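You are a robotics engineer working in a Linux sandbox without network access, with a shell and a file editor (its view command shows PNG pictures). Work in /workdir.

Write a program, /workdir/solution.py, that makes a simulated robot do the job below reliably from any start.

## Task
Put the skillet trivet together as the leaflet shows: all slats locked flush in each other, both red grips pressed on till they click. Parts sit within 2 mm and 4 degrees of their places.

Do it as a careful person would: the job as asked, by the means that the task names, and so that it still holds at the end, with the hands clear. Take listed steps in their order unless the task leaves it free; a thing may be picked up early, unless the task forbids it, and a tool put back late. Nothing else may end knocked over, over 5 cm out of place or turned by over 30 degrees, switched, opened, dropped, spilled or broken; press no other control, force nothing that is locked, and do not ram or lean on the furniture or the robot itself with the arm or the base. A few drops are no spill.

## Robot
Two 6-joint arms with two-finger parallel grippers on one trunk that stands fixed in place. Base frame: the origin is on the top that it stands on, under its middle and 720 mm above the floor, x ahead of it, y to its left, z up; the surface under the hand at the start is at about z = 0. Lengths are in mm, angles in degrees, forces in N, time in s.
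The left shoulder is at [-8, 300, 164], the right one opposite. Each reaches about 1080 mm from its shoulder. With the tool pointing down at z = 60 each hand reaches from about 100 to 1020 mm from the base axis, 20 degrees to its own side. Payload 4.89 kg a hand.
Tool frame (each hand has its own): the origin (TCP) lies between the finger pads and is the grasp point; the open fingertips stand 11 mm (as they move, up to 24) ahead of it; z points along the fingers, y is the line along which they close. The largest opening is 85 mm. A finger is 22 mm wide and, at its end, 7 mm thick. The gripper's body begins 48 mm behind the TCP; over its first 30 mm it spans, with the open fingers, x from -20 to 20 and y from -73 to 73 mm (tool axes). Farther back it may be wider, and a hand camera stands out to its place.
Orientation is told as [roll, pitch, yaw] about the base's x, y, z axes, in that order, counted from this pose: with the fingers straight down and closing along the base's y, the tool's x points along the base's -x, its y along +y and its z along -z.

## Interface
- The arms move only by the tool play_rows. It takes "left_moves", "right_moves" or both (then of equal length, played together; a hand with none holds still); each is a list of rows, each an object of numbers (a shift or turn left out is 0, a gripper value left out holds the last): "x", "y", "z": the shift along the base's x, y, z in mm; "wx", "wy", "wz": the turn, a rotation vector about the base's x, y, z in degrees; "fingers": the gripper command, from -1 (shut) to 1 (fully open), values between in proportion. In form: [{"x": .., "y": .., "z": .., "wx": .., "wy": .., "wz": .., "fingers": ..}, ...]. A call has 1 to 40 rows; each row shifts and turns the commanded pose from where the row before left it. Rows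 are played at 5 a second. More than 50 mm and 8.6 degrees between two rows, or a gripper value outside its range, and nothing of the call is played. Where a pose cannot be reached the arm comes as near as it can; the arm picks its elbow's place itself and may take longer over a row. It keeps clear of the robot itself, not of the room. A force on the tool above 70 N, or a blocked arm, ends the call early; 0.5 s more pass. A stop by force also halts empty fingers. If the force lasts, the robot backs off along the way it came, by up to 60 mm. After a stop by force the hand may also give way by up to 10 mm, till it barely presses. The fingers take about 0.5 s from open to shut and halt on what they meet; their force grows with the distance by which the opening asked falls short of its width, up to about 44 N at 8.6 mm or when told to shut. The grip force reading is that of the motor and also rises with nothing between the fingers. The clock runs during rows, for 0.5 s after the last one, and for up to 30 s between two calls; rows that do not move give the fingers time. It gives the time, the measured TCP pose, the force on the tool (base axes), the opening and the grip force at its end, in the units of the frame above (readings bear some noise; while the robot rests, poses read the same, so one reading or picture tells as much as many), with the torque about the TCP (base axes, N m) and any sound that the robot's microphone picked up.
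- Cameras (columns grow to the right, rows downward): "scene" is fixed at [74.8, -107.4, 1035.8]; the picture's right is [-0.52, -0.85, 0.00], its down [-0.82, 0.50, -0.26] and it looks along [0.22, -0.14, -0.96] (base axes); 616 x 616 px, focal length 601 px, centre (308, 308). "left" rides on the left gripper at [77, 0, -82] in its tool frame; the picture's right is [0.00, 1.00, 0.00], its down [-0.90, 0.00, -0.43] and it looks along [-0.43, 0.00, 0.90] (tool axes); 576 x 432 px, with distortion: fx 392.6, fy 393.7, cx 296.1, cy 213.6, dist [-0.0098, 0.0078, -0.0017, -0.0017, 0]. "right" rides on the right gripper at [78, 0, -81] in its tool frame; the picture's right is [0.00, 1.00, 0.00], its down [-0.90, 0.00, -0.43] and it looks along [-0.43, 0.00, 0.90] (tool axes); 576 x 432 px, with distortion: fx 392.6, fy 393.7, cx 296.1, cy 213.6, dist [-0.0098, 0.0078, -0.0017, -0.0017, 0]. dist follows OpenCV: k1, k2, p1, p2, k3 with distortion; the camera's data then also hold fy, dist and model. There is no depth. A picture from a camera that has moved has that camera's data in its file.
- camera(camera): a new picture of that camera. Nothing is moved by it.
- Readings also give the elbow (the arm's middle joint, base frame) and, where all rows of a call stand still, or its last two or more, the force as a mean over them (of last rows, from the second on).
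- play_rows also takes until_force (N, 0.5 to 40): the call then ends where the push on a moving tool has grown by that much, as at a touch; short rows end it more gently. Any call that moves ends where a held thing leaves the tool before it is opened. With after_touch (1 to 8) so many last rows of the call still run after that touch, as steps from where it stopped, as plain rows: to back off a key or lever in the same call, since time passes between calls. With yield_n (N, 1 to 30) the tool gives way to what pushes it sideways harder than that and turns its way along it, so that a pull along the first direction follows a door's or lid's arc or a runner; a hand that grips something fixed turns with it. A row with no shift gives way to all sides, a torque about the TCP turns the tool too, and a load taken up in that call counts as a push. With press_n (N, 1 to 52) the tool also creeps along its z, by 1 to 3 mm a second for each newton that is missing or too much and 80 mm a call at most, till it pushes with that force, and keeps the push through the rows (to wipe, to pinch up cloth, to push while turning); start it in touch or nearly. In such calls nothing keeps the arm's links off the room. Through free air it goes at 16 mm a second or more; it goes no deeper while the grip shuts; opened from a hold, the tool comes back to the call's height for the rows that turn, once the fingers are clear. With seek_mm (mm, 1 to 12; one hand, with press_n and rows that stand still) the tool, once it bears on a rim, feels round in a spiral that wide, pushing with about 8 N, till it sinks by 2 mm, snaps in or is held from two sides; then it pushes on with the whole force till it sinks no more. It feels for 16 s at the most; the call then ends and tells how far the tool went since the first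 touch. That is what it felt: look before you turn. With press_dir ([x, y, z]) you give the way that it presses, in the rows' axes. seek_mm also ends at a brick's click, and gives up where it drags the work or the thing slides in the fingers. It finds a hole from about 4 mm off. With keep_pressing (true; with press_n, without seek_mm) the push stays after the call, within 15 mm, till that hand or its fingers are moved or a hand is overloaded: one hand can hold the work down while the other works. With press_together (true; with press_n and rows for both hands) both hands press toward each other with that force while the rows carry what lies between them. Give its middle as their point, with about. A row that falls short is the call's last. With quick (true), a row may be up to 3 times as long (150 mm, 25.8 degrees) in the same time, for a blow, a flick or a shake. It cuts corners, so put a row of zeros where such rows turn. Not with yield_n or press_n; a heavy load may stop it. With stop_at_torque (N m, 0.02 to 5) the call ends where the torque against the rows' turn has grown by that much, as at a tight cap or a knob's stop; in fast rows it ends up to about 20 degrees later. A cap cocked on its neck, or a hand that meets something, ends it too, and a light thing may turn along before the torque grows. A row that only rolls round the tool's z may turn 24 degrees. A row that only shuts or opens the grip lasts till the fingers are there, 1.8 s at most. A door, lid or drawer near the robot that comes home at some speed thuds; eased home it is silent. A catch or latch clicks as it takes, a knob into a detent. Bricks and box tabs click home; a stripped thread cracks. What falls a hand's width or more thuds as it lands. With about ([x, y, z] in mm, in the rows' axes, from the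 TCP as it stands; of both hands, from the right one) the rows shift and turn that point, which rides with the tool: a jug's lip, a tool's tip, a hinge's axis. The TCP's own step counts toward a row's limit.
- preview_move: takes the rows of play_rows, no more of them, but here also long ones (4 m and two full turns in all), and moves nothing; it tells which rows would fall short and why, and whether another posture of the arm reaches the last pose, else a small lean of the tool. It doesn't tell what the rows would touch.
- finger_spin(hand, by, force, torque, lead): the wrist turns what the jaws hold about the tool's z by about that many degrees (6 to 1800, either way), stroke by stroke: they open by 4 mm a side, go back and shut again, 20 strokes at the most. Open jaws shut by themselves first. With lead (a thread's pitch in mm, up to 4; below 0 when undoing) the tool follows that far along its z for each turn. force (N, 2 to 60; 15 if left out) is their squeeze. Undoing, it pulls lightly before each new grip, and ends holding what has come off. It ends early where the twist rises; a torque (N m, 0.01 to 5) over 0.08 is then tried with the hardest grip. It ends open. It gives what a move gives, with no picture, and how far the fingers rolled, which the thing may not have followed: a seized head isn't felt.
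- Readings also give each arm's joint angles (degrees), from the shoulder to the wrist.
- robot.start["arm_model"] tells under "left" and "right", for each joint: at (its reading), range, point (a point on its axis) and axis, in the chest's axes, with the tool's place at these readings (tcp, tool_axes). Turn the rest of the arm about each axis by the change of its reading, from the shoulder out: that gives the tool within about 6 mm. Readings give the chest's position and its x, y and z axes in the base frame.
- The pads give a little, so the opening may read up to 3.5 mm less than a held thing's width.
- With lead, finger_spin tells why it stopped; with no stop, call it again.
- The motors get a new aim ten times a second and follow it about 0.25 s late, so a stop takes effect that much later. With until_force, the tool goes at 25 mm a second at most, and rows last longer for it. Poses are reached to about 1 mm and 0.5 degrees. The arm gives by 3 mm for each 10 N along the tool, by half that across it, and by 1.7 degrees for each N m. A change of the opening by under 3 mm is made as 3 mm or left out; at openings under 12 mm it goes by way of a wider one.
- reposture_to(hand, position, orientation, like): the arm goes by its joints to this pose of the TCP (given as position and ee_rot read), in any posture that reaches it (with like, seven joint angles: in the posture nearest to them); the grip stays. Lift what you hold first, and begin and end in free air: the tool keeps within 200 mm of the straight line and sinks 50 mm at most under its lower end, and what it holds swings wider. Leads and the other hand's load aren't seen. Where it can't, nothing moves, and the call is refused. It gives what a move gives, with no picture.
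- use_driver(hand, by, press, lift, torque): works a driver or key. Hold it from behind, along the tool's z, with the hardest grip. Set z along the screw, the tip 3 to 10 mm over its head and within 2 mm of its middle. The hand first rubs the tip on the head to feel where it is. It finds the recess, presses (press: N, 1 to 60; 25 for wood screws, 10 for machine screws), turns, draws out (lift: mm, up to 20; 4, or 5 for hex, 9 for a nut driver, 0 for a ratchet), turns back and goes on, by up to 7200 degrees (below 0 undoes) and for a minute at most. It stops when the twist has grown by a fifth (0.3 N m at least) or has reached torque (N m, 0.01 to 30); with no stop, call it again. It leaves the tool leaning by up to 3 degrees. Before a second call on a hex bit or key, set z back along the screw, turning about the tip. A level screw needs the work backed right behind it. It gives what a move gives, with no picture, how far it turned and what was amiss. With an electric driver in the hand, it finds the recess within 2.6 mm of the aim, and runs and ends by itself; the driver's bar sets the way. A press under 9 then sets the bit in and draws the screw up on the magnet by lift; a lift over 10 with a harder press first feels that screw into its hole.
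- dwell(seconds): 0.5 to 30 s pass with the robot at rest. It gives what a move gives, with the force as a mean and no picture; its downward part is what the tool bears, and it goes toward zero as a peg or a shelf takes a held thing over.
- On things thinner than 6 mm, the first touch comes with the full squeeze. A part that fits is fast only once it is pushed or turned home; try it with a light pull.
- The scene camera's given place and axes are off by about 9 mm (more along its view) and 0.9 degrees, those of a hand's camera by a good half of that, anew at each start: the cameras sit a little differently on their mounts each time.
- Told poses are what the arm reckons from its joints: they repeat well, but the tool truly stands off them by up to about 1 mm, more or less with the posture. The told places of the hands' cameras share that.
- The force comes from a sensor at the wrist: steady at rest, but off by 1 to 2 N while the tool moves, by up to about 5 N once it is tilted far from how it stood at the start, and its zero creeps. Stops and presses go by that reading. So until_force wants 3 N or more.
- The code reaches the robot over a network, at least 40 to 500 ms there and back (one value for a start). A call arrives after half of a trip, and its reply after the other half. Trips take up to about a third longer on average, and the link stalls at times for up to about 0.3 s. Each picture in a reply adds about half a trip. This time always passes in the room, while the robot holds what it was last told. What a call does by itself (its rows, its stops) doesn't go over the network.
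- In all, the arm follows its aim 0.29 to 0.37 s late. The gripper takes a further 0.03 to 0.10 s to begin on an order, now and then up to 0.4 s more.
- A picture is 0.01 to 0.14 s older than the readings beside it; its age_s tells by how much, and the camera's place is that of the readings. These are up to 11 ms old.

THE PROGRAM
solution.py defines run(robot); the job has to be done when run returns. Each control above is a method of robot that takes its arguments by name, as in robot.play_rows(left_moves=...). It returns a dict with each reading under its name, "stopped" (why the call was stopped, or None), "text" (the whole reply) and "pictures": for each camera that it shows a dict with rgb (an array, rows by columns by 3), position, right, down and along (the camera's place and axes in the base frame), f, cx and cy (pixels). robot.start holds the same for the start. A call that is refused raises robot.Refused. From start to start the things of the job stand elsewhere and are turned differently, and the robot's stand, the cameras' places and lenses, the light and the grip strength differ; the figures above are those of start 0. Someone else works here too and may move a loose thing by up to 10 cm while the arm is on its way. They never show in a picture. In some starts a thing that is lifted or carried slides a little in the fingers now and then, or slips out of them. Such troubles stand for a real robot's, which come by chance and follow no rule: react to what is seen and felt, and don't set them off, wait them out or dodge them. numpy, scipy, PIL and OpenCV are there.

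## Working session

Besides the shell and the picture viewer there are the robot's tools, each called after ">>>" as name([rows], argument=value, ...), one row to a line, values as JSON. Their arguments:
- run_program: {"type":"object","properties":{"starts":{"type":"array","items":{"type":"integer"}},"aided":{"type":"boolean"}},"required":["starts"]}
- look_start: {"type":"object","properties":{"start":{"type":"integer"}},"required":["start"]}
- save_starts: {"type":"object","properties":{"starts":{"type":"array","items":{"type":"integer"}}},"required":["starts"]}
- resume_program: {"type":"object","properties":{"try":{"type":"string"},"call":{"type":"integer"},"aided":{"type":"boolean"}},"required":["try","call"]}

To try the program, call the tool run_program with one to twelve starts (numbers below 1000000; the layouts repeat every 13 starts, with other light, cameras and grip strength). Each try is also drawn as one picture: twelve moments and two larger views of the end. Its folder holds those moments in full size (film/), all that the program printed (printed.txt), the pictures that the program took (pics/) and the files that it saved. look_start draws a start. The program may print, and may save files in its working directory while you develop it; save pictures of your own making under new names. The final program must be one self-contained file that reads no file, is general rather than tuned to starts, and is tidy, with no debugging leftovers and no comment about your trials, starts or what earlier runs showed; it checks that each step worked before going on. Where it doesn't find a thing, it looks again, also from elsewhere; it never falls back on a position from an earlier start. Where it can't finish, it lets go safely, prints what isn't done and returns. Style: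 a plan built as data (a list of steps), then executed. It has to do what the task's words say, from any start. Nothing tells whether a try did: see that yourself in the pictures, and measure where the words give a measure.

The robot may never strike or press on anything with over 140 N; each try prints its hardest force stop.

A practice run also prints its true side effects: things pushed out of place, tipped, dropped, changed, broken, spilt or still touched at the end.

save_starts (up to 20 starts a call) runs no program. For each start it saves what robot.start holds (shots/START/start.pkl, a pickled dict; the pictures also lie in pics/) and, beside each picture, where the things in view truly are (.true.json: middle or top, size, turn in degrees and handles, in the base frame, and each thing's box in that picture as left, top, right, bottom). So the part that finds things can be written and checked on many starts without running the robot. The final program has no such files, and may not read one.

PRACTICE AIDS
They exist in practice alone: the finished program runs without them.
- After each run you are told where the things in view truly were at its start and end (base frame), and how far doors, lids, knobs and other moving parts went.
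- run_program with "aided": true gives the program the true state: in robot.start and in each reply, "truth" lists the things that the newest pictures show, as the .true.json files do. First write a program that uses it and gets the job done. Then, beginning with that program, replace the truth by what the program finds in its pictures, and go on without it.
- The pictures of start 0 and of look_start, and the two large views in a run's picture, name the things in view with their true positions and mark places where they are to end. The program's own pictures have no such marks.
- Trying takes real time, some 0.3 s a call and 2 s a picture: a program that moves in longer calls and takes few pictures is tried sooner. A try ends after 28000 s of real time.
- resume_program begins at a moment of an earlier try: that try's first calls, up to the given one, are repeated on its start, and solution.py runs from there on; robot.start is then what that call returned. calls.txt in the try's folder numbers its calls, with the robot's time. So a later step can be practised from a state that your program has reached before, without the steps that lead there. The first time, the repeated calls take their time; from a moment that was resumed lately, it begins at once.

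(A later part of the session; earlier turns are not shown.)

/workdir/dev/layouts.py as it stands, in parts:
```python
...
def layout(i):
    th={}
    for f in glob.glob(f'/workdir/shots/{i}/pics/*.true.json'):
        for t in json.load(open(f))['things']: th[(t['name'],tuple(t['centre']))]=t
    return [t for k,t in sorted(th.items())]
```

View /workdir/pics/a.png

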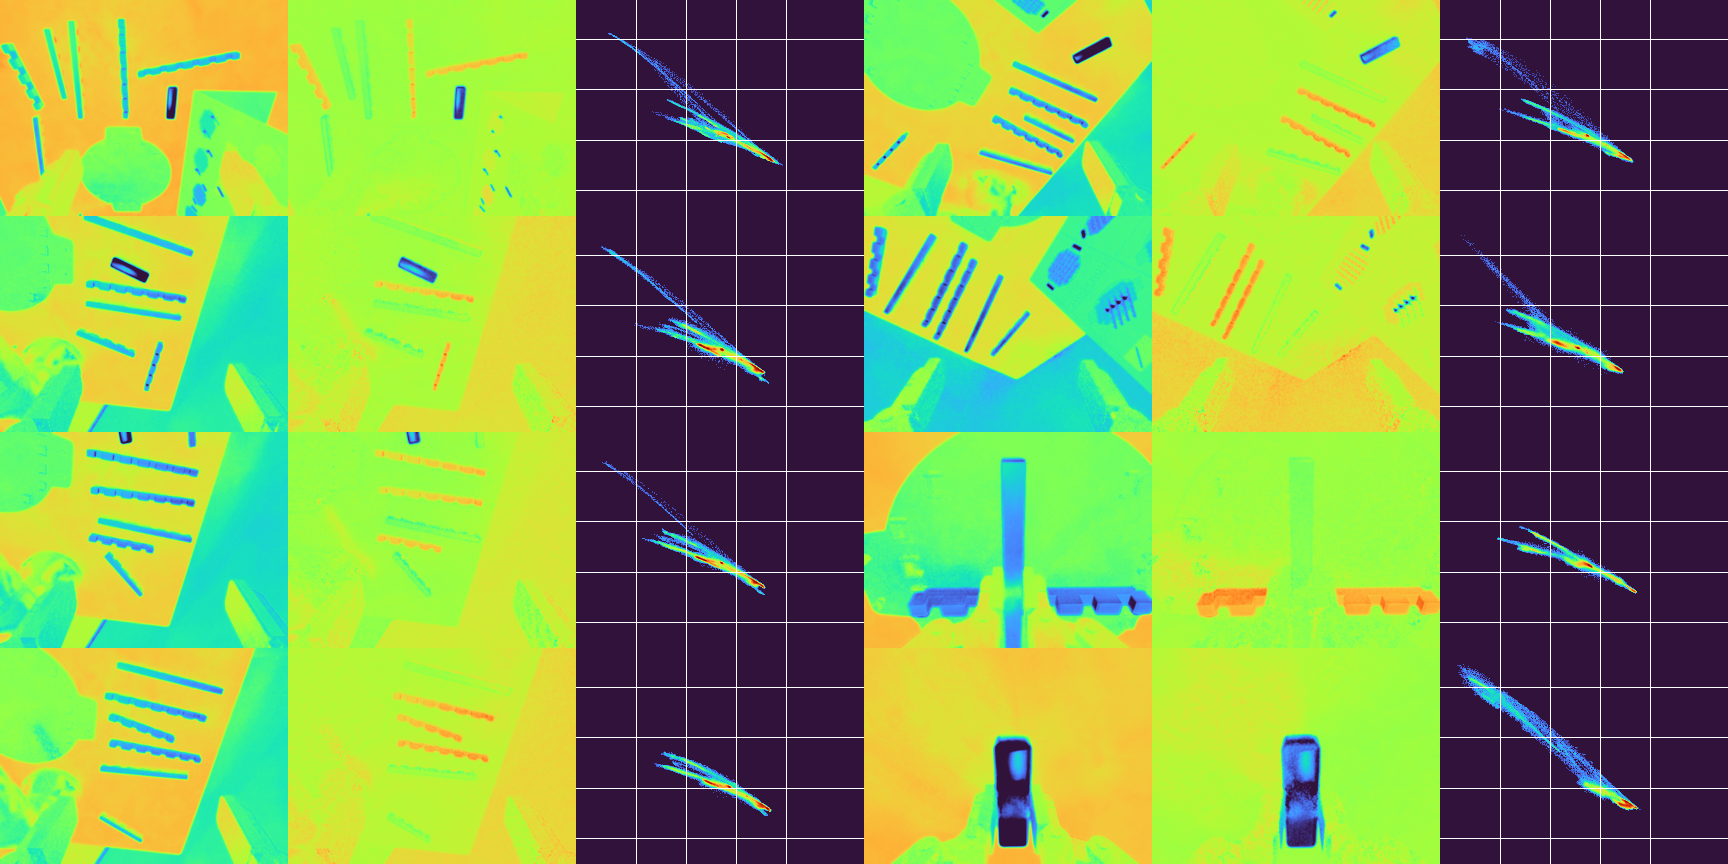

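```bash
cd /workdir; ls; ls dev runs shots
```

```text
dev
pics
runs
shots
solution.py
start0
dev:
base.py
crop.py
e1.py
e2.py
e3.py
e4.py
e5.py
geo1.py
kin.py
layouts.py
mont.py
ortho_scene.py
reach.py
x.npy

runs:
002_start1
003_start4
004_start4
005_start0
006_start4
007_start0
007_start11
007_start2
007_start3
007_start5
007_start9

shots:
0
1
10
11
12
2
3
4
5
6
7
8
9
```

```bash
cd /workdir; cat dev/base.py; cat dev/kin.py; cat dev/layouts.py; cat dev/e5.py
```

```text
import numpy as np, cv2, pickle, os, sys, time
from scipy.spatial.transform import Rotation as Rot
np.set_printoptions(precision=2,suppress=True,linewidth=160)
R0=np.diag([-1.,1,-1])
def rpy(r,p,y): return Rot.from_euler('xyz',[r,p,y],degrees=True).as_matrix()@R0
class Bot:
    def __init__(s,robot):
        s.r=robot; s.last=robot.start; s.n=0; s.log=[]
        s.cmd={h:s.pose(h) for h in ('left','right')}
    def pose(s,h):
        return np.array(s.last[h+'_position'],float), rpy(*s.last[h+'_ee_rot'])
    def err(s,h):
        p,R=s.pose(h); q,Q=s.cmd[h]
        return np.r_[p-q,Rot.from_matrix(R@Q.T).as_rotvec(degrees=True)]
    def rows(s,h,p,R=None,step=45,astep=8.3):
        p0,Ra=s.cmd[h]
        R=Ra if R is None else R
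        d=np.array(p,float)-p0; w=Rot.from_matrix(R@Ra.T).as_rotvec(degrees=True)
        n=int(max(1,np.ceil(np.linalg.norm(d)/step),np.ceil(np.linalg.norm(w)/astep)))
        row=dict(zip(['x','y','z','wx','wy','wz'],[float(v) for v in np.r_[d,w]/n]))
        return [dict(row) for _ in range(n)],R
    def goto(s,h,p,R=None,step=45,astep=8.3,fingers=None,still=0,say=True,**kw):
        rows,R=s.rows(h,p,R,step,astep)
        if fingers is not None: rows[0]['fingers']=fingers
        rows+=[{'x':0} for _ in range(still)]
        s.last=s.r.play_rows(**{h+'_moves':rows},**kw)
        s.cmd[h]=(np.array(p,float),R)
        if say: print(s.last['clock'],h,np.array(p),'err',s.err(h),'F',s.last[h+'_ft_force'],'gap',s.last[h+'_finger_gap'],s.last['stopped'] or '',s.extra())
        if s.last['stopped']: s.cmd[h]=s.pose(h)
        return s.last
    def extra(s):
        return [l for l in s.last['text'].split('\n') if not l.startswith(('left_','right_','clock','chest','left joints','right joints'))]
    def grip(s,h,gap,still=2):
        s.last=s.r.play_rows(**{h+'_moves':[{'fingers':gap/42.5-1}]+[{'x':0}]*still})
        print(s.last['clock'],'grip',gap,s.last[h+'_finger_gap'],s.last[h+'_gripper_force'],s.last[h+'_ft_force'],s.extra())
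    def shot(s,cam,name=None):
        r=s.r.camera(camera=cam)
        s.log.append((name,cam,{k:v for k,v in r.items()},{k:v for k,v in s.last.items() if k!='pictures'}))
        return r
    def truth(s,name):
        return [t for t in s.r.camera(camera='scene')['truth'] if name in t['name']]
    def save(s):
        pickle.dump(s.log,open('log.pkl','wb'))
UP=np.array([0.,0,1])
def unit(v): return v/np.linalg.norm(v)
def ik(h,p,R,sig=1):
    m=np.array([1,1 if h=='right' else -1,1.])
    B=np.array([60,-420,164.])
    t=R[:,2]*m; x=R[:,0]*m; C=p*m-242*t-B
    rho=np.hypot(C[0],C[1])
    if rho<135: return None
    phi=np.arctan2(C[1],C[0])-np.arcsin(134/rho)
    u=np.array([np.cos(phi),np.sin(phi),0]); n=np.array([-u[1],u[0],0])
    w=sig*unit(np.cross(t,n)); q6=sig*np.arccos(t@n)
    W=C-100*w; r,z=W@u,W[2]
    c=(r*r+z*z-425**2-392**2)/(2*425*392)
    if abs(c)>1: return None
    q4=np.arccos(c); q2=np.arctan2(r,z)-np.arctan2(392*np.sin(q4),425+392*c)
    psi=np.arctan2(w@u,w[2]); q5=(q2+q4-psi+np.pi/2+1.35)%(2*np.pi)-1.35
    q7=np.arctan2(x@np.cross(w,t),-x@w)
    return np.degrees([(phi+np.pi)%(2*np.pi)-np.pi,q2,q4,q5,q6,q7])
def caps(h,q):
    m=np.array([1,1 if h=='right' else -1,1.])
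    q1,q2,q4,q5,q6,q7=np.radians(q); B=np.array([60,-420,164.])
    u=np.array([np.cos(q1),np.sin(q1),0]); n=np.array([-u[1],u[0],0])
    d=lambda a:u*np.sin(a)+UP*np.cos(a)
    psi=q2+q4-q5+np.pi/2; w=d(psi); t=d(psi+np.pi/2)*np.sin(q6)+n*np.cos(q6)
    x=-w*np.cos(q7)+np.cross(w,t)*np.sin(q7); y=np.cross(t,x)
    S=B+138*n; E=B+7*n+425*d(q2); W1=E+392*d(q2+q4); W2=W1+127*n; C=W2+100*w; T=C+242*t
    o=dict(base=(B-164*UP,B-120*UP,75),sh=(B-100*UP,B+20*UP,60),sh2=(S-100*n,S+20*n,60),upper=(S,S+400*d(q2),50),elbow=(E+20*n,E+140*n,55),
      fore=(E+10*d(q2+q4),W1,38),w1=(W1-20*n,W1+120*n,40),w2=(W2-10*w,W2+110*w,40),w3=(C-20*t,C+60*t,40),body=(C+100*t,T-80*t,40),cam=(T+77*x-95*t,T+60*x-110*t,28),
      fing=(T-55*t-50*y,T-55*t+50*y,22),f1=(T-50*t+48*y,T+5*t+48*y,12),f2=(T-50*t-48*y,T+5*t-48*y,12))
    return {k:(a*m,b*m,r) for k,(a,b,r) in o.items()}
def segd(a,b,c,d):
    s=np.linspace(0,1,60)[:,None]; P=a+s*(b-a); e=d-c; k=np.clip((P-c)@e/(e@e),0,1)
    return np.linalg.norm(P-c-k[:,None]*e,axis=1).min()
def selfd(h,q):
    c=caps(h,q); out=[]
    for a in ('w1','w2','w3','body','cam','fing','f1','f2'):
        for b in ('base','sh','sh2','upper')+(('fore',) if a not in('w1','w2') else ()):
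            out.append((round(segd(*c[a][:2],*c[b][:2])-c[a][2]-c[b][2]),a,b))
    return sorted(out)
import json,glob
def layout(i):
    th={}
    for f in glob.glob(f'/workdir/shots/{i}/pics/*.true.json'):
        for t in json.load(open(f))['things']: th[(t['name'],tuple(t['centre']))]=t
    return [t for k,t in sorted(th.items())]
def run(robot):
    sys.stdout=open('log.txt','w',buffering=1)
    b=Bot(robot)
    P=[t for t in robot.start['truth'] if 'plate' in t['name']][0]['centre']
    def go(h,p,yaw,shot=True):
        p0,R=b.cmd[h]; y0=b.last[h+'_ee_rot'][2]; n=int(max(1,np.ceil(abs(yaw-y0)/8.4),np.ceil(np.linalg.norm(p-p0)/48)))
        b.last=robot.play_rows(**{h+'_moves':[dict(zip('xyz',map(float,(p-p0)/n)),wz=(yaw-y0)/n) for _ in range(n)]+[{'x':0}]})
        b.cmd[h]=b.pose(h); print(h,p,yaw,b.last['stopped'],b.extra())
        if shot: b.shot(h,'survey')
    for h in('left','right'): b.goto(h,[*b.cmd[h][0][:2],340])
    go('left',np.array([380,P[1]+330,340.]),-90)
    go('left',np.array([380,P[1]+330,340.]),-160)
    go('left',np.array([380,P[1]+270,340.]),0)
    go('left',np.array([450,300,340.]),0,False)
    if P[1]<-200:
        go('right',np.array([330,-620,340.]),-170)
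        go('right',np.array([390,-560,340.]),-90)
        go('right',np.array([450,-450,340.]),0)
    go('right',np.array([450,-300,340.]),-60)
    go('right',np.array([430,-280,340.]),-150)
    go('right',np.array([400,-150,340.]),-150)
    b.save()
```

```bash
cd /workdir; python3 -c "
import sys; sys.path.insert(0,'dev')
from layouts import layout
for i in range(13):
    print('==',i)
    for t in layout(i):
        print('  ',t['name'][:26].ljust(26),t['centre'],t.get('size'),t.get('turn',t.get('yaw')))
" | head -260; cat shots/0/pics/*left.true.json | head -50
```

```text
== 0
   leaflet                    [614.0, -273.0, 133.0] [420.0, 193.0, 265.0] -92.0
   long dark slat             [78.0, -157.0, 11.0] [212.0, 12.0, 22.0] -100.0
   long dark slat             [221.0, -625.0, 11.0] [212.0, 12.0, 22.0] -83.0
   long dark slat             [363.0, 2.0, 11.0] [212.0, 12.0, 22.0] -91.0
   long dark slat             [400.0, -609.0, 11.0] [212.0, 12.0, 22.0] -90.0
   long pale slat             [280.0, -599.0, 11.0] [212.0, 12.0, 22.0] -84.0
   long pale slat             [325.0, -3.0, 11.0] [212.0, 12.0, 22.0] -89.0
   long pale slat             [362.0, -584.0, 11.0] [212.0, 12.0, 22.0] -86.0
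   long pale slat             [414.0, -13.0, 11.0] [212.0, 12.0, 22.0] -84.0
   short dark slat            [243.0, -15.0, 11.0] [148.0, 12.0, 22.0] -105.0
   short dark slat            [326.0, -604.0, 11.0] [148.0, 12.0, 22.0] -90.0
   short pale slat            [69.0, -560.0, 11.0] [148.0, 12.0, 22.0] -3.0
   short pale slat            [154.0, 16.0, 11.0] [148.0, 12.0, 22.0] -87.0
   trivet grip                [510.0, -589.0, 10.0] [22.0, 80.0, 20.0] 180.0
   trivet grip                [559.0, 16.0, 10.0] [22.0, 80.0, 20.0] 114.0
   trivet plate               [311.0, -295.0, 10.0] [316.0, 260.0, 19.0] 11.0
== 1
   long dark slat             [197.0, -16.0, 11.0] [212.0, 12.0, 22.0] -90.0
   long dark slat             [236.0, -597.0, 11.0] [212.0, 12.0, 22.0] -89.0
   long dark slat             [369.0, -16.0, 11.0] [212.0, 12.0, 22.0] -90.0
   long dark slat             [391.0, -578.0, 11.0] [212.0, 12.0, 22.0] -87.0
   long pale slat             [68.0, -167.0, 11.0] [212.0, 12.0, 22.0] 61.0
   long pale slat             [274.0, -583.0, 11.0] [212.0, 12.0, 22.0] 91.0
   long pale slat             [281.0, -6.0, 11.0] [212.0, 12.0, 22.0] 122.0
   long pale slat             [357.0, -611.0, 11.0] [212.0, 12.0, 22.0] -90.0
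   pillar                     [427.0, 170.0, 75.0] [18.0, 18.0, 125.0] -90.0
   short dark slat            [313.0, -549.0, 11.0] [148.0, 12.0, 22.0] -86.0
   short dark slat            [440.0, 38.0, 11.0] [148.0, 12.0, 22.0] -86.0
   short pale slat            [102.0, -629.0, 11.0] [148.0, 12.0, 22.0] 157.0
   short pale slat            [154.0, -27.0, 11.0] [148.0, 12.0, 22.0] 86.0
   trivet grip                [491.0, -651.0, 10.0] [22.0, 80.0, 20.0] 140.0
   trivet grip                [534.0, 28.0, 10.0] [22.0, 80.0, 20.0] 50.0
   trivet plate               [303.0, -297.0, 10.0] [316.0, 260.0, 19.0] -89.0
== 2
   leaflet                    [608.0, -103.0, 133.0] [420.0, 193.0, 265.0] -95.0
   long dark slat             [184.0, 183.0, 11.0] [212.0, 12.0, 22.0] -87.0
   long dark slat             [192.0, -432.0, 11.0] [212.0, 12.0, 22.0] -81.0
   long dark slat             [345.0, 182.0, 11.0] [212.0, 12.0, 22.0] -73.0
   long dark slat             [429.0, -394.0, 11.0] [212.0, 12.0, 22.0] -84.0
   long pale slat             [90.0, 87.0, 11.0] [212.0, 12.0, 22.0] -93.0
   long pale slat             [274.0, -419.0, 11.0] [212.0, 12.0, 22.0] -93.0
   long pale slat             [369.0, -418.0, 11.0] [212.0, 12.0, 22.0] -86.0
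   long pale slat             [412.0, 184.0, 11.0] [212.0, 12.0, 22.0] -90.0
   short dark slat            [271.0, 202.0, 11.0] [148.0, 12.0, 22.0] -86.0
   short dark slat            [321.0, -450.0, 11.0] [148.0, 12.0, 22.0] -89.0
   short pale slat            [58.0, -123.0, 11.0] [148.0, 12.0, 22.0] -16.0
   short pale slat            [230.0, 196.0, 11.0] [148.0, 12.0, 22.0] -84.0
   trivet grip                [512.0, 232.0, 10.0] [22.0, 80.0, 20.0] 57.0
   trivet grip                [522.0, -419.0, 10.0] [22.0, 80.0, 20.0] 59.0
   trivet plate               [332.0, -107.0, 10.0] [316.0, 260.0, 19.0] -93.0
== 3
   leaflet                    [575.0, -268.0, 133.0] [420.0, 193.0, 265.0] -91.0
   long dark slat             [101.0, -228.0, 11.0] [212.0, 12.0, 22.0] -97.0
   long dark slat             [226.0, -19.0, 11.0] [212.0, 12.0, 22.0] -93.0
   long dark slat             [240.0, -604.0, 11.0] [212.0, 12.0, 22.0] -90.0
   long dark slat             [392.0, -595.0, 11.0] [212.0, 12.0, 22.0] -98.0
   long pale slat             [283.0, -604.0, 11.0] [212.0, 12.0, 22.0] -90.0
   long pale slat             [326.0, -16.0, 11.0] [212.0, 12.0, 22.0] -90.0
   long pale slat             [460.0, 4.0, 11.0] [212.0, 12.0, 22.0] -168.0
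   long pale slat             [488.0, -626.0, 11.0] [212.0, 12.0, 22.0] -64.0
   pillar                     [427.0, 170.0, 75.0] [18.0, 18.0, 125.0] -90.0
   short dark slat            [187.0, -1.0, 11.0] [148.0, 12.0, 22.0] -87.0
   short pale slat            [90.0, -673.0, 11.0] [148.0, 12.0, 22.0] 176.0
   short pale slat            [110.0, -30.0, 11.0] [148.0, 12.0, 22.0] -76.0
   trivet grip                [325.0, -583.0, 10.0] [22.0, 80.0, 20.0] 164.0
   trivet grip                [432.0, -85.0, 10.0] [22.0, 80.0, 20.0] -1.0
   trivet plate               [317.0, -310.0, 10.0] [316.0, 260.0, 19.0] -90.0
== 4
   leaflet                    [559.0, -6.0, 133.0] [420.0, 193.0, 265.0] -90.0
   long dark slat             [29.0, 190.0, 11.0] [212.0, 12.0, 22.0] 129.0
   long dark slat             [190.0, -354.0, 11.0] [212.0, 12.0, 22.0] -90.0
   long dark slat             [319.0, 234.0, 11.0] [212.0, 12.0, 22.0] -90.0
   long dark slat             [363.0, -372.0, 11.0] [212.0, 12.0, 22.0] -93.0
   long pale slat             [227.0, -343.0, 11.0] [212.0, 12.0, 22.0] -85.0
   long pale slat             [286.0, 271.0, 11.0] [212.0, 12.0, 22.0] -87.0
   long pale slat             [319.0, -358.0, 11.0] [212.0, 12.0, 22.0] -93.0
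   long pale slat             [362.0, 234.0, 11.0] [212.0, 12.0, 22.0] -90.0
   short dark slat            [231.0, 281.0, 11.0] [148.0, 12.0, 22.0] -85.0
   short dark slat            [272.0, -317.0, 11.0] [148.0, 12.0, 22.0] -91.0
   short pale slat            [52.0, -170.0, 11.0] [148.0, 12.0, 22.0] 28.0
   short pale slat            [151.0, 193.0, 11.0] [148.0, 12.0, 22.0] -66.0
   trivet grip                [450.0, -322.0, 10.0] [22.0, 80.0, 20.0] 156.0
   trivet grip                [493.0, 292.0, 10.0] [22.0, 80.0, 20.0] 26.0
   trivet plate               [267.0, -60.0, 10.0] [316.0, 260.0, 19.0] -90.0
== 5
   leaflet                    [615.0, -274.0, 133.0] [420.0, 193.0, 265.0] -93.0
   long dark slat             [192.0, 3.0, 11.0] [212.0, 12.0, 22.0] -97.0
   long dark slat             [234.0, -632.0, 11.0] [212.0, 12.0, 22.0] -93.0
   long dark slat             [377.0, 8.0, 11.0] [212.0, 12.0, 22.0] -94.0
   long dark slat             [512.0, -650.0, 11.0] [212.0, 12.0, 22.0] -159.0
   long pale slat             [306.0, -614.0, 11.0] [212.0, 12.0, 22.0] -87.0
   long pale slat             [327.0, -22.0, 11.0] [212.0, 12.0, 22.0] -86.0
   long pale slat             [369.0, -604.0, 11.0] [212.0, 12.0, 22.0] -90.0
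   long pale slat             [412.0, -16.0, 11.0] [212.0, 12.0, 22.0] -90.0
   pillar                     [427.0, 170.0, 75.0] [18.0, 18.0, 125.0] -90.0
   short dark slat            [33.0, -197.0, 11.0] [148.0, 12.0, 22.0] 85.0
   short pale slat            [274.0, 30.0, 11.0] [148.0, 12.0, 22.0] -100.0
   spindle                    [427.0, 230.0, 58.0] [28.0, 28.0, 92.0] -90.0
   trivet grip                [435.0, -555.0, 10.0] [22.0, 80.0, 20.0] 109.0
   trivet grip                [483.0, 75.0, 10.0] [22.0, 80.0, 20.0] -15.0
   trivet plate               [346.0, -309.0, 10.0] [316.0, 260.0, 19.0] -93.0
== 6
   leaflet                    [613.0, -248.0, 133.0] [420.0, 193.0, 265.0] -90.0
   long dark slat             [188.0, 92.0, 11.0] [212.0, 12.0, 22.0] 179.0
   long dark slat             [335.0, -635.0, 11.0] [212.0, 12.0, 22.0] -88.0
   long dark slat             [373.0, -15.0, 11.0] [212.0, 12.0, 22.0] -89.0
   long dark slat             [525.0, -589.0, 11.0] [212.0, 12.0, 22.0] -170.0
   long pale slat             [250.0, -613.0, 11.0] [212.0, 12.0, 22.0] -76.0
   long pale slat             [324.0, -1.0, 11.0] [212.0, 12.0, 22.0] -86.0
   long pale slat             [387.0, -591.0, 11.0] [212.0, 12.0, 22.0] -87.0
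   long pale slat             [412.0, -4.0, 11.0] [212.0, 12.0, 22.0] -92.0
   short dark slat            [53.0, -571.0, 11.0] [148.0, 12.0, 22.0] 32.0
   short dark slat            [245.0, -32.0, 11.0] [148.0, 12.0, 22.0] -106.0
   short pale slat            [96.0, -200.0, 11.0] [148.0, 12.0, 22.0] 111.0
   short pale slat            [162.0, -626.0, 11.0] [148.0, 12.0, 22.0] -76.0
   trivet grip                [486.0, -133.0, 10.0] [22.0, 80.0, 20.0] -1.0
   trivet grip                [534.0, -515.0, 10.0] [22.0, 80.0, 20.0] 129.0
   trivet plate               [317.0, -310.0, 10.0] [316.0, 260.0, 19.0] -90.0
== 7
   leaflet                    [604.0, -94.0, 133.0] [420.0, 193.0, 265.0] -95.0
   long dark slat             [170.0, 204.0, 11.0] [212.0, 12.0, 22.0] -90.0
   long dark slat             [360.0, 191.0, 11.0] [212.0, 12.0, 22.0] -91.0
   long dark slat             [412.0, -404.0, 11.0] [212.0, 12.0, 22.0] -90.0
   long pale slat             [256.0, -408.0, 11.0] [212.0, 12.0, 22.0] 96.0
   long pale slat             [318.0, 227.0, 11.0] [212.0, 12.0, 22.0] -91.0
   long pale slat             [371.0, -425.0, 11.0] [212.0, 12.0, 22.0] -96.0
   long pale slat             [412.0, 184.0, 11.0] [212.0, 12.0, 22.0] -90.0
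   pillar                     [427.0, 370.0, 75.0] [18.0, 18.0, 125.0] -90.0
   short dark slat            [107.0, 14.0, 11.0] [148.0, 12.0, 22.0] 96.0
   short dark slat            [312.0, -444.0, 11.0] [148.0, 12.0, 22.0] -89.0
   short pale slat            [209.0, -396.0, 11.0] [148.0, 12.0, 22.0] -86.0
   short pale slat            [230.0, 166.0, 11.0] [148.0, 12.0, 22.0] 103.0
   trivet grip                [455.0, -428.0, 10.0] [22.0, 80.0, 20.0] 176.0
   trivet grip                [455.0, 111.0, 10.0] [22.0, 80.0, 20.0] 176.0
   trivet plate               [312.0, -115.0, 10.0] [316.0, 260.0, 19.0] -91.0
== 8
   long dark slat             [185.0, -32.0, 11.0] [212.0, 12.0, 22.0] -92.0
   long dark slat             [240.0, -604.0, 11.0] [212.0, 12.0, 22.0] -90.0
   long dark slat             [381.0, -66.0, 11.0] [212.0, 12.0, 22.0] -93.0
   long dark slat             [552.0, -532.0, 11.0] [212.0, 12.0, 22.0] -22.0
   long pale slat             [270.0, -611.0, 11.0] [212.0, 12.0, 22.0] -91.0
   long pale slat             [302.0, -47.0, 11.0] [212.0, 12.0, 22.0] -106.0
   long pale slat             [379.0, -611.0, 11.0] [212.0, 12.0, 22.0] -81.0
   long pale slat             [532.0, 12.0, 11.0] [212.0, 12.0, 22.0] 8.0
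   pillar                     [427.0, 170.0, 75.0] [18.0, 18.0, 125.0] -90.0
   short dark slat            [96.0, 51.0, 11.0] [148.0, 12.0, 22.0] -64.0
   short dark slat            [317.0, -551.0, 11.0] [148.0, 12.0, 22.0] -84.0
   short pale slat            [125.0, -588.0, 11.0] [148.0, 12.0, 22.0] 162.0
   short pale slat            [230.0, 0.0, 11.0] [148.0, 12.0, 22.0] -97.0
   trivet grip                [445.0, -74.0, 10.0] [22.0, 80.0, 20.0] 6.0
   trivet grip                [551.0, -607.0, 10.0] [22.0, 80.0, 20.0] -96.0
   trivet plate               [287.0, -320.0, 10.0] [316.0, 260.0, 19.0] -1.0
== 9
   long dark slat             [110.0, -88.0, 11.0] [212.0, 12.0, 22.0] 89.0
   long dark slat             [147.0, -69.0, 11.0] [212.0, 12.0, 22.0] -90.0
   long dark slat             [167.0, -641.0, 11.0] [212.0, 12.0, 22.0] -87.0
   long dark slat             [383.0, -658.0, 11.0] [212.0, 12.0, 22.0] -93.0
   long pale slat             [12.0, -212.0, 11.0] [212.0, 12.0, 22.0] 93.0
   long pale slat             [225.0, -658.0, 11.0] [212.0, 12.0, 22.0] -92.0
   long pale slat             [324.0, -641.0, 11.0] [212.0, 12.0, 22.0] -93.0
   long pale slat             [403.0, -4.0, 11.0] [212.0, 12.0, 22.0] -174.0
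   pillar                     [377.0, 120.0, 75.0] [18.0, 18.0, 125.0] -90.0
   short dark slat            [-25.0, -608.0, 11.0] [148.0, 12.0, 22.0] 60.0
   short dark slat            [263.0, -15.0, 11.0] [148.0, 12.0, 22.0] -80.0
   short pale slat            [201.0, -66.0, 11.0] [148.0, 12.0, 22.0] -91.0
   short pale slat            [274.0, -618.0, 11.0] [148.0, 12.0, 22.0] -101.0
   trivet grip                [328.0, -108.0, 10.0] [22.0, 80.0, 20.0] 170.0
   trivet grip                [501.0, -607.0, 10.0] [22.0, 80.0, 20.0] 32.0
   trivet plate               [271.0, -359.0, 10.0] [316.0, 260.0, 19.0] -90.0
== 10
   leaflet                    [603.0, -60.0, 133.0] [420.0, 193.0, 265.0] -90.0
   long dark slat             [57.0, 185.0, 11.0] [212.0, 12.0, 22.0] -80.0
   long dark slat             [259.0, -400.0, 11.0] [212.0, 12.0, 22.0] -99.0
   long dark slat             [369.0, 184.0, 11.0] [212.0, 12.0, 22.0] -90.0
   long dark slat             [528.0, -333.0, 11.0] [212.0, 12.0, 22.0] 159.0
   long pale slat             [44.0, -207.0, 11.0] [212.0, 12.0, 22.0] 50.0
   long pale slat             [334.0, 229.0, 11.0] [212.0, 12.0, 22.0] -92.0
   long pale slat             [391.0, -413.0, 11.0] [212.0, 12.0, 22.0] -97.0
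   long pale slat             [406.0, 204.0, 11.0] [212.0, 12.0, 22.0] -87.0
   short dark slat            [344.0, -421.0, 11.0] [148.0, 12.0, 22.0] -92.0
   short dark slat            [540.0, 194.0, 11.0] [148.0, 12.0, 22.0] 7.0
   short pale slat            [199.0, -445.0, 11.0] [148.0, 12.0, 22.0] -90.0
   short pale slat            [261.0, 206.0, 11.0] [148.0, 12.0, 22.0] 56.0
   trivet grip                [540.0, 277.0, 10.0] [22.0, 80.0, 20.0] 21.0
   trivet grip                [546.0, -418.0, 10.0] [22.0, 80.0, 20.0] 69.0
   trivet plate               [342.0, -112.0, 10.0] [316.0, 260.0, 19.0] -92.0
== 11
   leaflet                    [585.0, -87.0, 133.0] [420.0, 193.0, 265.0] -90.0
   long dark slat             [229.0, 171.0, 11.0] [212.0, 12.0, 22.0] -86.0
   long dark slat             [266.0, -420.0, 11.0] [212.0, 12.0, 22.0] -100.0
   long dark slat             [372.0, 217.0, 11.0] [212.0, 12.0, 22.0] -89.0
   long dark slat             [440.0, -423.0, 11.0] [212.0, 12.0, 22.0] -86.0
   long pale slat             [325.0, 172.0, 11.0] [212.0, 12.0, 22.0] -95.0
   long pale slat             [337.0, -405.0, 11.0] [212.0, 12.0, 22.0] 88.0
   long pale slat             [370.0, -424.0, 11.0] [212.0, 12.0, 22.0] -90.0
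   long pale slat             [411.0, 193.0, 11.0] [212.0, 12.0, 22.0] -87.0
   short dark slat            [272.0, 218.0, 11.0] [148.0, 12.0, 22.0] -89.0
   short dark slat            [517.0, -431.0, 11.0] [148.0, 12.0, 22.0] -97.0
   short pale slat            [139.0, 194.0, 11.0] [148.0, 12.0, 22.0] -54.0
   short pale slat            [199.0, -429.0, 11.0] [148.0, 12.0, 22.0] -85.0
   trivet grip                [134.0, -219.0, 10.0] [22.0, 80.0, 20.0] -45.0
   trivet grip                [450.0, 138.0, 10.0] [22.0, 80.0, 20.0] -2.0
   trivet plate               [333.0, -120.0, 10.0] [316.0, 260.0, 19.0] -88.0
== 12
   leaflet                    [617.0, -47.0, 133.0] [420.0, 193.0, 265.0] -94.0
   long dark slat             [86.0, -246.0, 11.0] [212.0, 12.0, 22.0] 109.0
   long dark slat             [173.0, 186.0, 11.0] [212.0, 12.0, 22.0] -93.0
   long dark slat             [369.0, 184.0, 11.0] [212.0, 12.0, 22.0] -90.0
   long dark slat             [415.0, -433.0, 11.0] [212.0, 12.0, 22.0] -89.0
   long pale slat             [116.0, 25.0, 11.0] [212.0, 12.0, 22.0] 96.0
   long pale slat             [280.0, -410.0, 11.0] [212.0, 12.0, 22.0] -92.0
   long pale slat             [384.0, -406.0, 11.0] [212.0, 12.0, 22.0] -90.0
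   long pale slat             [578.0, 217.0, 11.0] [212.0, 12.0, 22.0] 175.0
   short dark slat            [325.0, -410.0, 11.0] [148.0, 12.0, 22.0] -91.0
   short dark slat            [328.0, 223.0, 11.0] [148.0, 12.0, 22.0] 98.0
   short pale slat            [205.0, -377.0, 11.0] [148.0, 12.0, 22.0] -99.0
   short pale slat            [242.0, 157.0, 11.0] [148.0, 12.0, 22.0] -112.0
   trivet grip                [449.0, 119.0, 10.0] [22.0, 80.0, 20.0] -138.0
   trivet grip                [551.0, -375.0, 10.0] [22.0, 80.0, 20.0] -115.0
   trivet plate               [327.0, -109.0, 10.0] [316.0, 260.0, 19.0] -87.0
{"time_s": 0.0, "things": [{"name": "trivet plate", "centre": [311.0, -295.0, 10.0], "size": [316.0, 260.0, 19.0], "yaw": 11.0, "tilt": 0, "foot_top_z": [0.0, 19.0], "box": [-2, -13, 62, 10]}, {"name": "short pale slat", "centre": [154.0, 16.0, 11.0], "size": [148.0, 12.0, 22.0], "yaw": -87.0, "tilt": 0, "foot_top_z": [0.0, 22.0]}, {"name": "short dark slat", "centre": [326.0, -604.0, 11.0], "size": [148.0, 12.0, 22.0], "yaw": -90.0, "tilt": 0, "foot_top_z": [0.0, 22.0]}, {"name": "long pale slat", "centre": [280.0, -599.0, 11.0], "size": [212.0, 12.0, 22.0], "yaw": -84.0, "tilt": 0, "foot_top_z": [0.0, 22.0]}, {"name": "long dark slat", "centre": [78.0, -157.0, 11.0], "size": [212.0, 12.0, 22.0], "yaw": -100.0, "tilt": 0, "foot_top_z": [0.0, 22.0]}, {"name": "long pale slat", "centre": [325.0, -3.0, 11.0], "size": [212.0, 12.0, 22.0], "yaw": -89.0, "tilt": 0, "foot_top_z": [0.0, 22.0]}, {"name": "long dark slat", "centre": [221.0, -625.0, 11.0], "size": [212.0, 12.0, 22.0], "yaw": -83.0, "tilt": 0, "foot_top_z": [0.0, 22.0]}, {"name": "long pale slat", "centre": [362.0, -584.0, 11.0], "size": [212.0, 12.0, 22.0], "yaw": -86.0, "tilt": 0, "foot_top_z": [0.0, 22.0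]}, {"name": "long dark slat", "centre": [363.0, 2.0, 11.0], "size": [212.0, 12.0, 22.0], "yaw": -91.0, "tilt": 0, "foot_top_z": [0.0, 22.0]}, {"name": "long pale slat", "centre": [414.0, -13.0, 11.0], "size": [212.0, 12.0, 22.0], "yaw": -84.0, "tilt": 0, "foot_top_z": [0.0, 22.0]}, {"name": "long dark slat", "centre": [400.0, -609.0, 11.0], "size": [212.0, 12.0, 22.0], "yaw": -90.0, "tilt": 0, "foot_top_z": [0.0, 22.0]}, {"name": "short pale slat", "centre": [69.0, -560.0, 11.0], "size": [148.0, 12.0, 22.0], "yaw": -3.0, "tilt": 0, "foot_top_z": [0.0, 22.0]}, {"name": "short dark slat", "centre": [243.0, -15.0, 11.0], "size": [148.0, 12.0, 22.0], "yaw": -105.0, "tilt": 0, "foot_top_z": [0.0, 22.0]}, {"name": "trivet grip", "centre": [559.0, 16.0, 10.0], "size": [22.0, 80.0, 20.0], "yaw": 114.0, "tilt": 0, "foot_top_z": [0.0, 20.0], "box": [310, 69, 361, 156]}, {"name": "trivet grip", "centre": [510.0, -589.0, 10.0], "size": [22.0, 80.0, 20.0], "yaw": 180.0, "tilt": 0, "foot_top_z": [0.0, 20.0]}, {"name": "leaflet", "centre": [614.0, -273.0, 133.0], "size": [420.0, 193.0, 265.0], "yaw": -92.0, "tilt": 0, "foot_top_z": [0.0, 265.0], "box": [-2, 66, 258, 438]}]}
```

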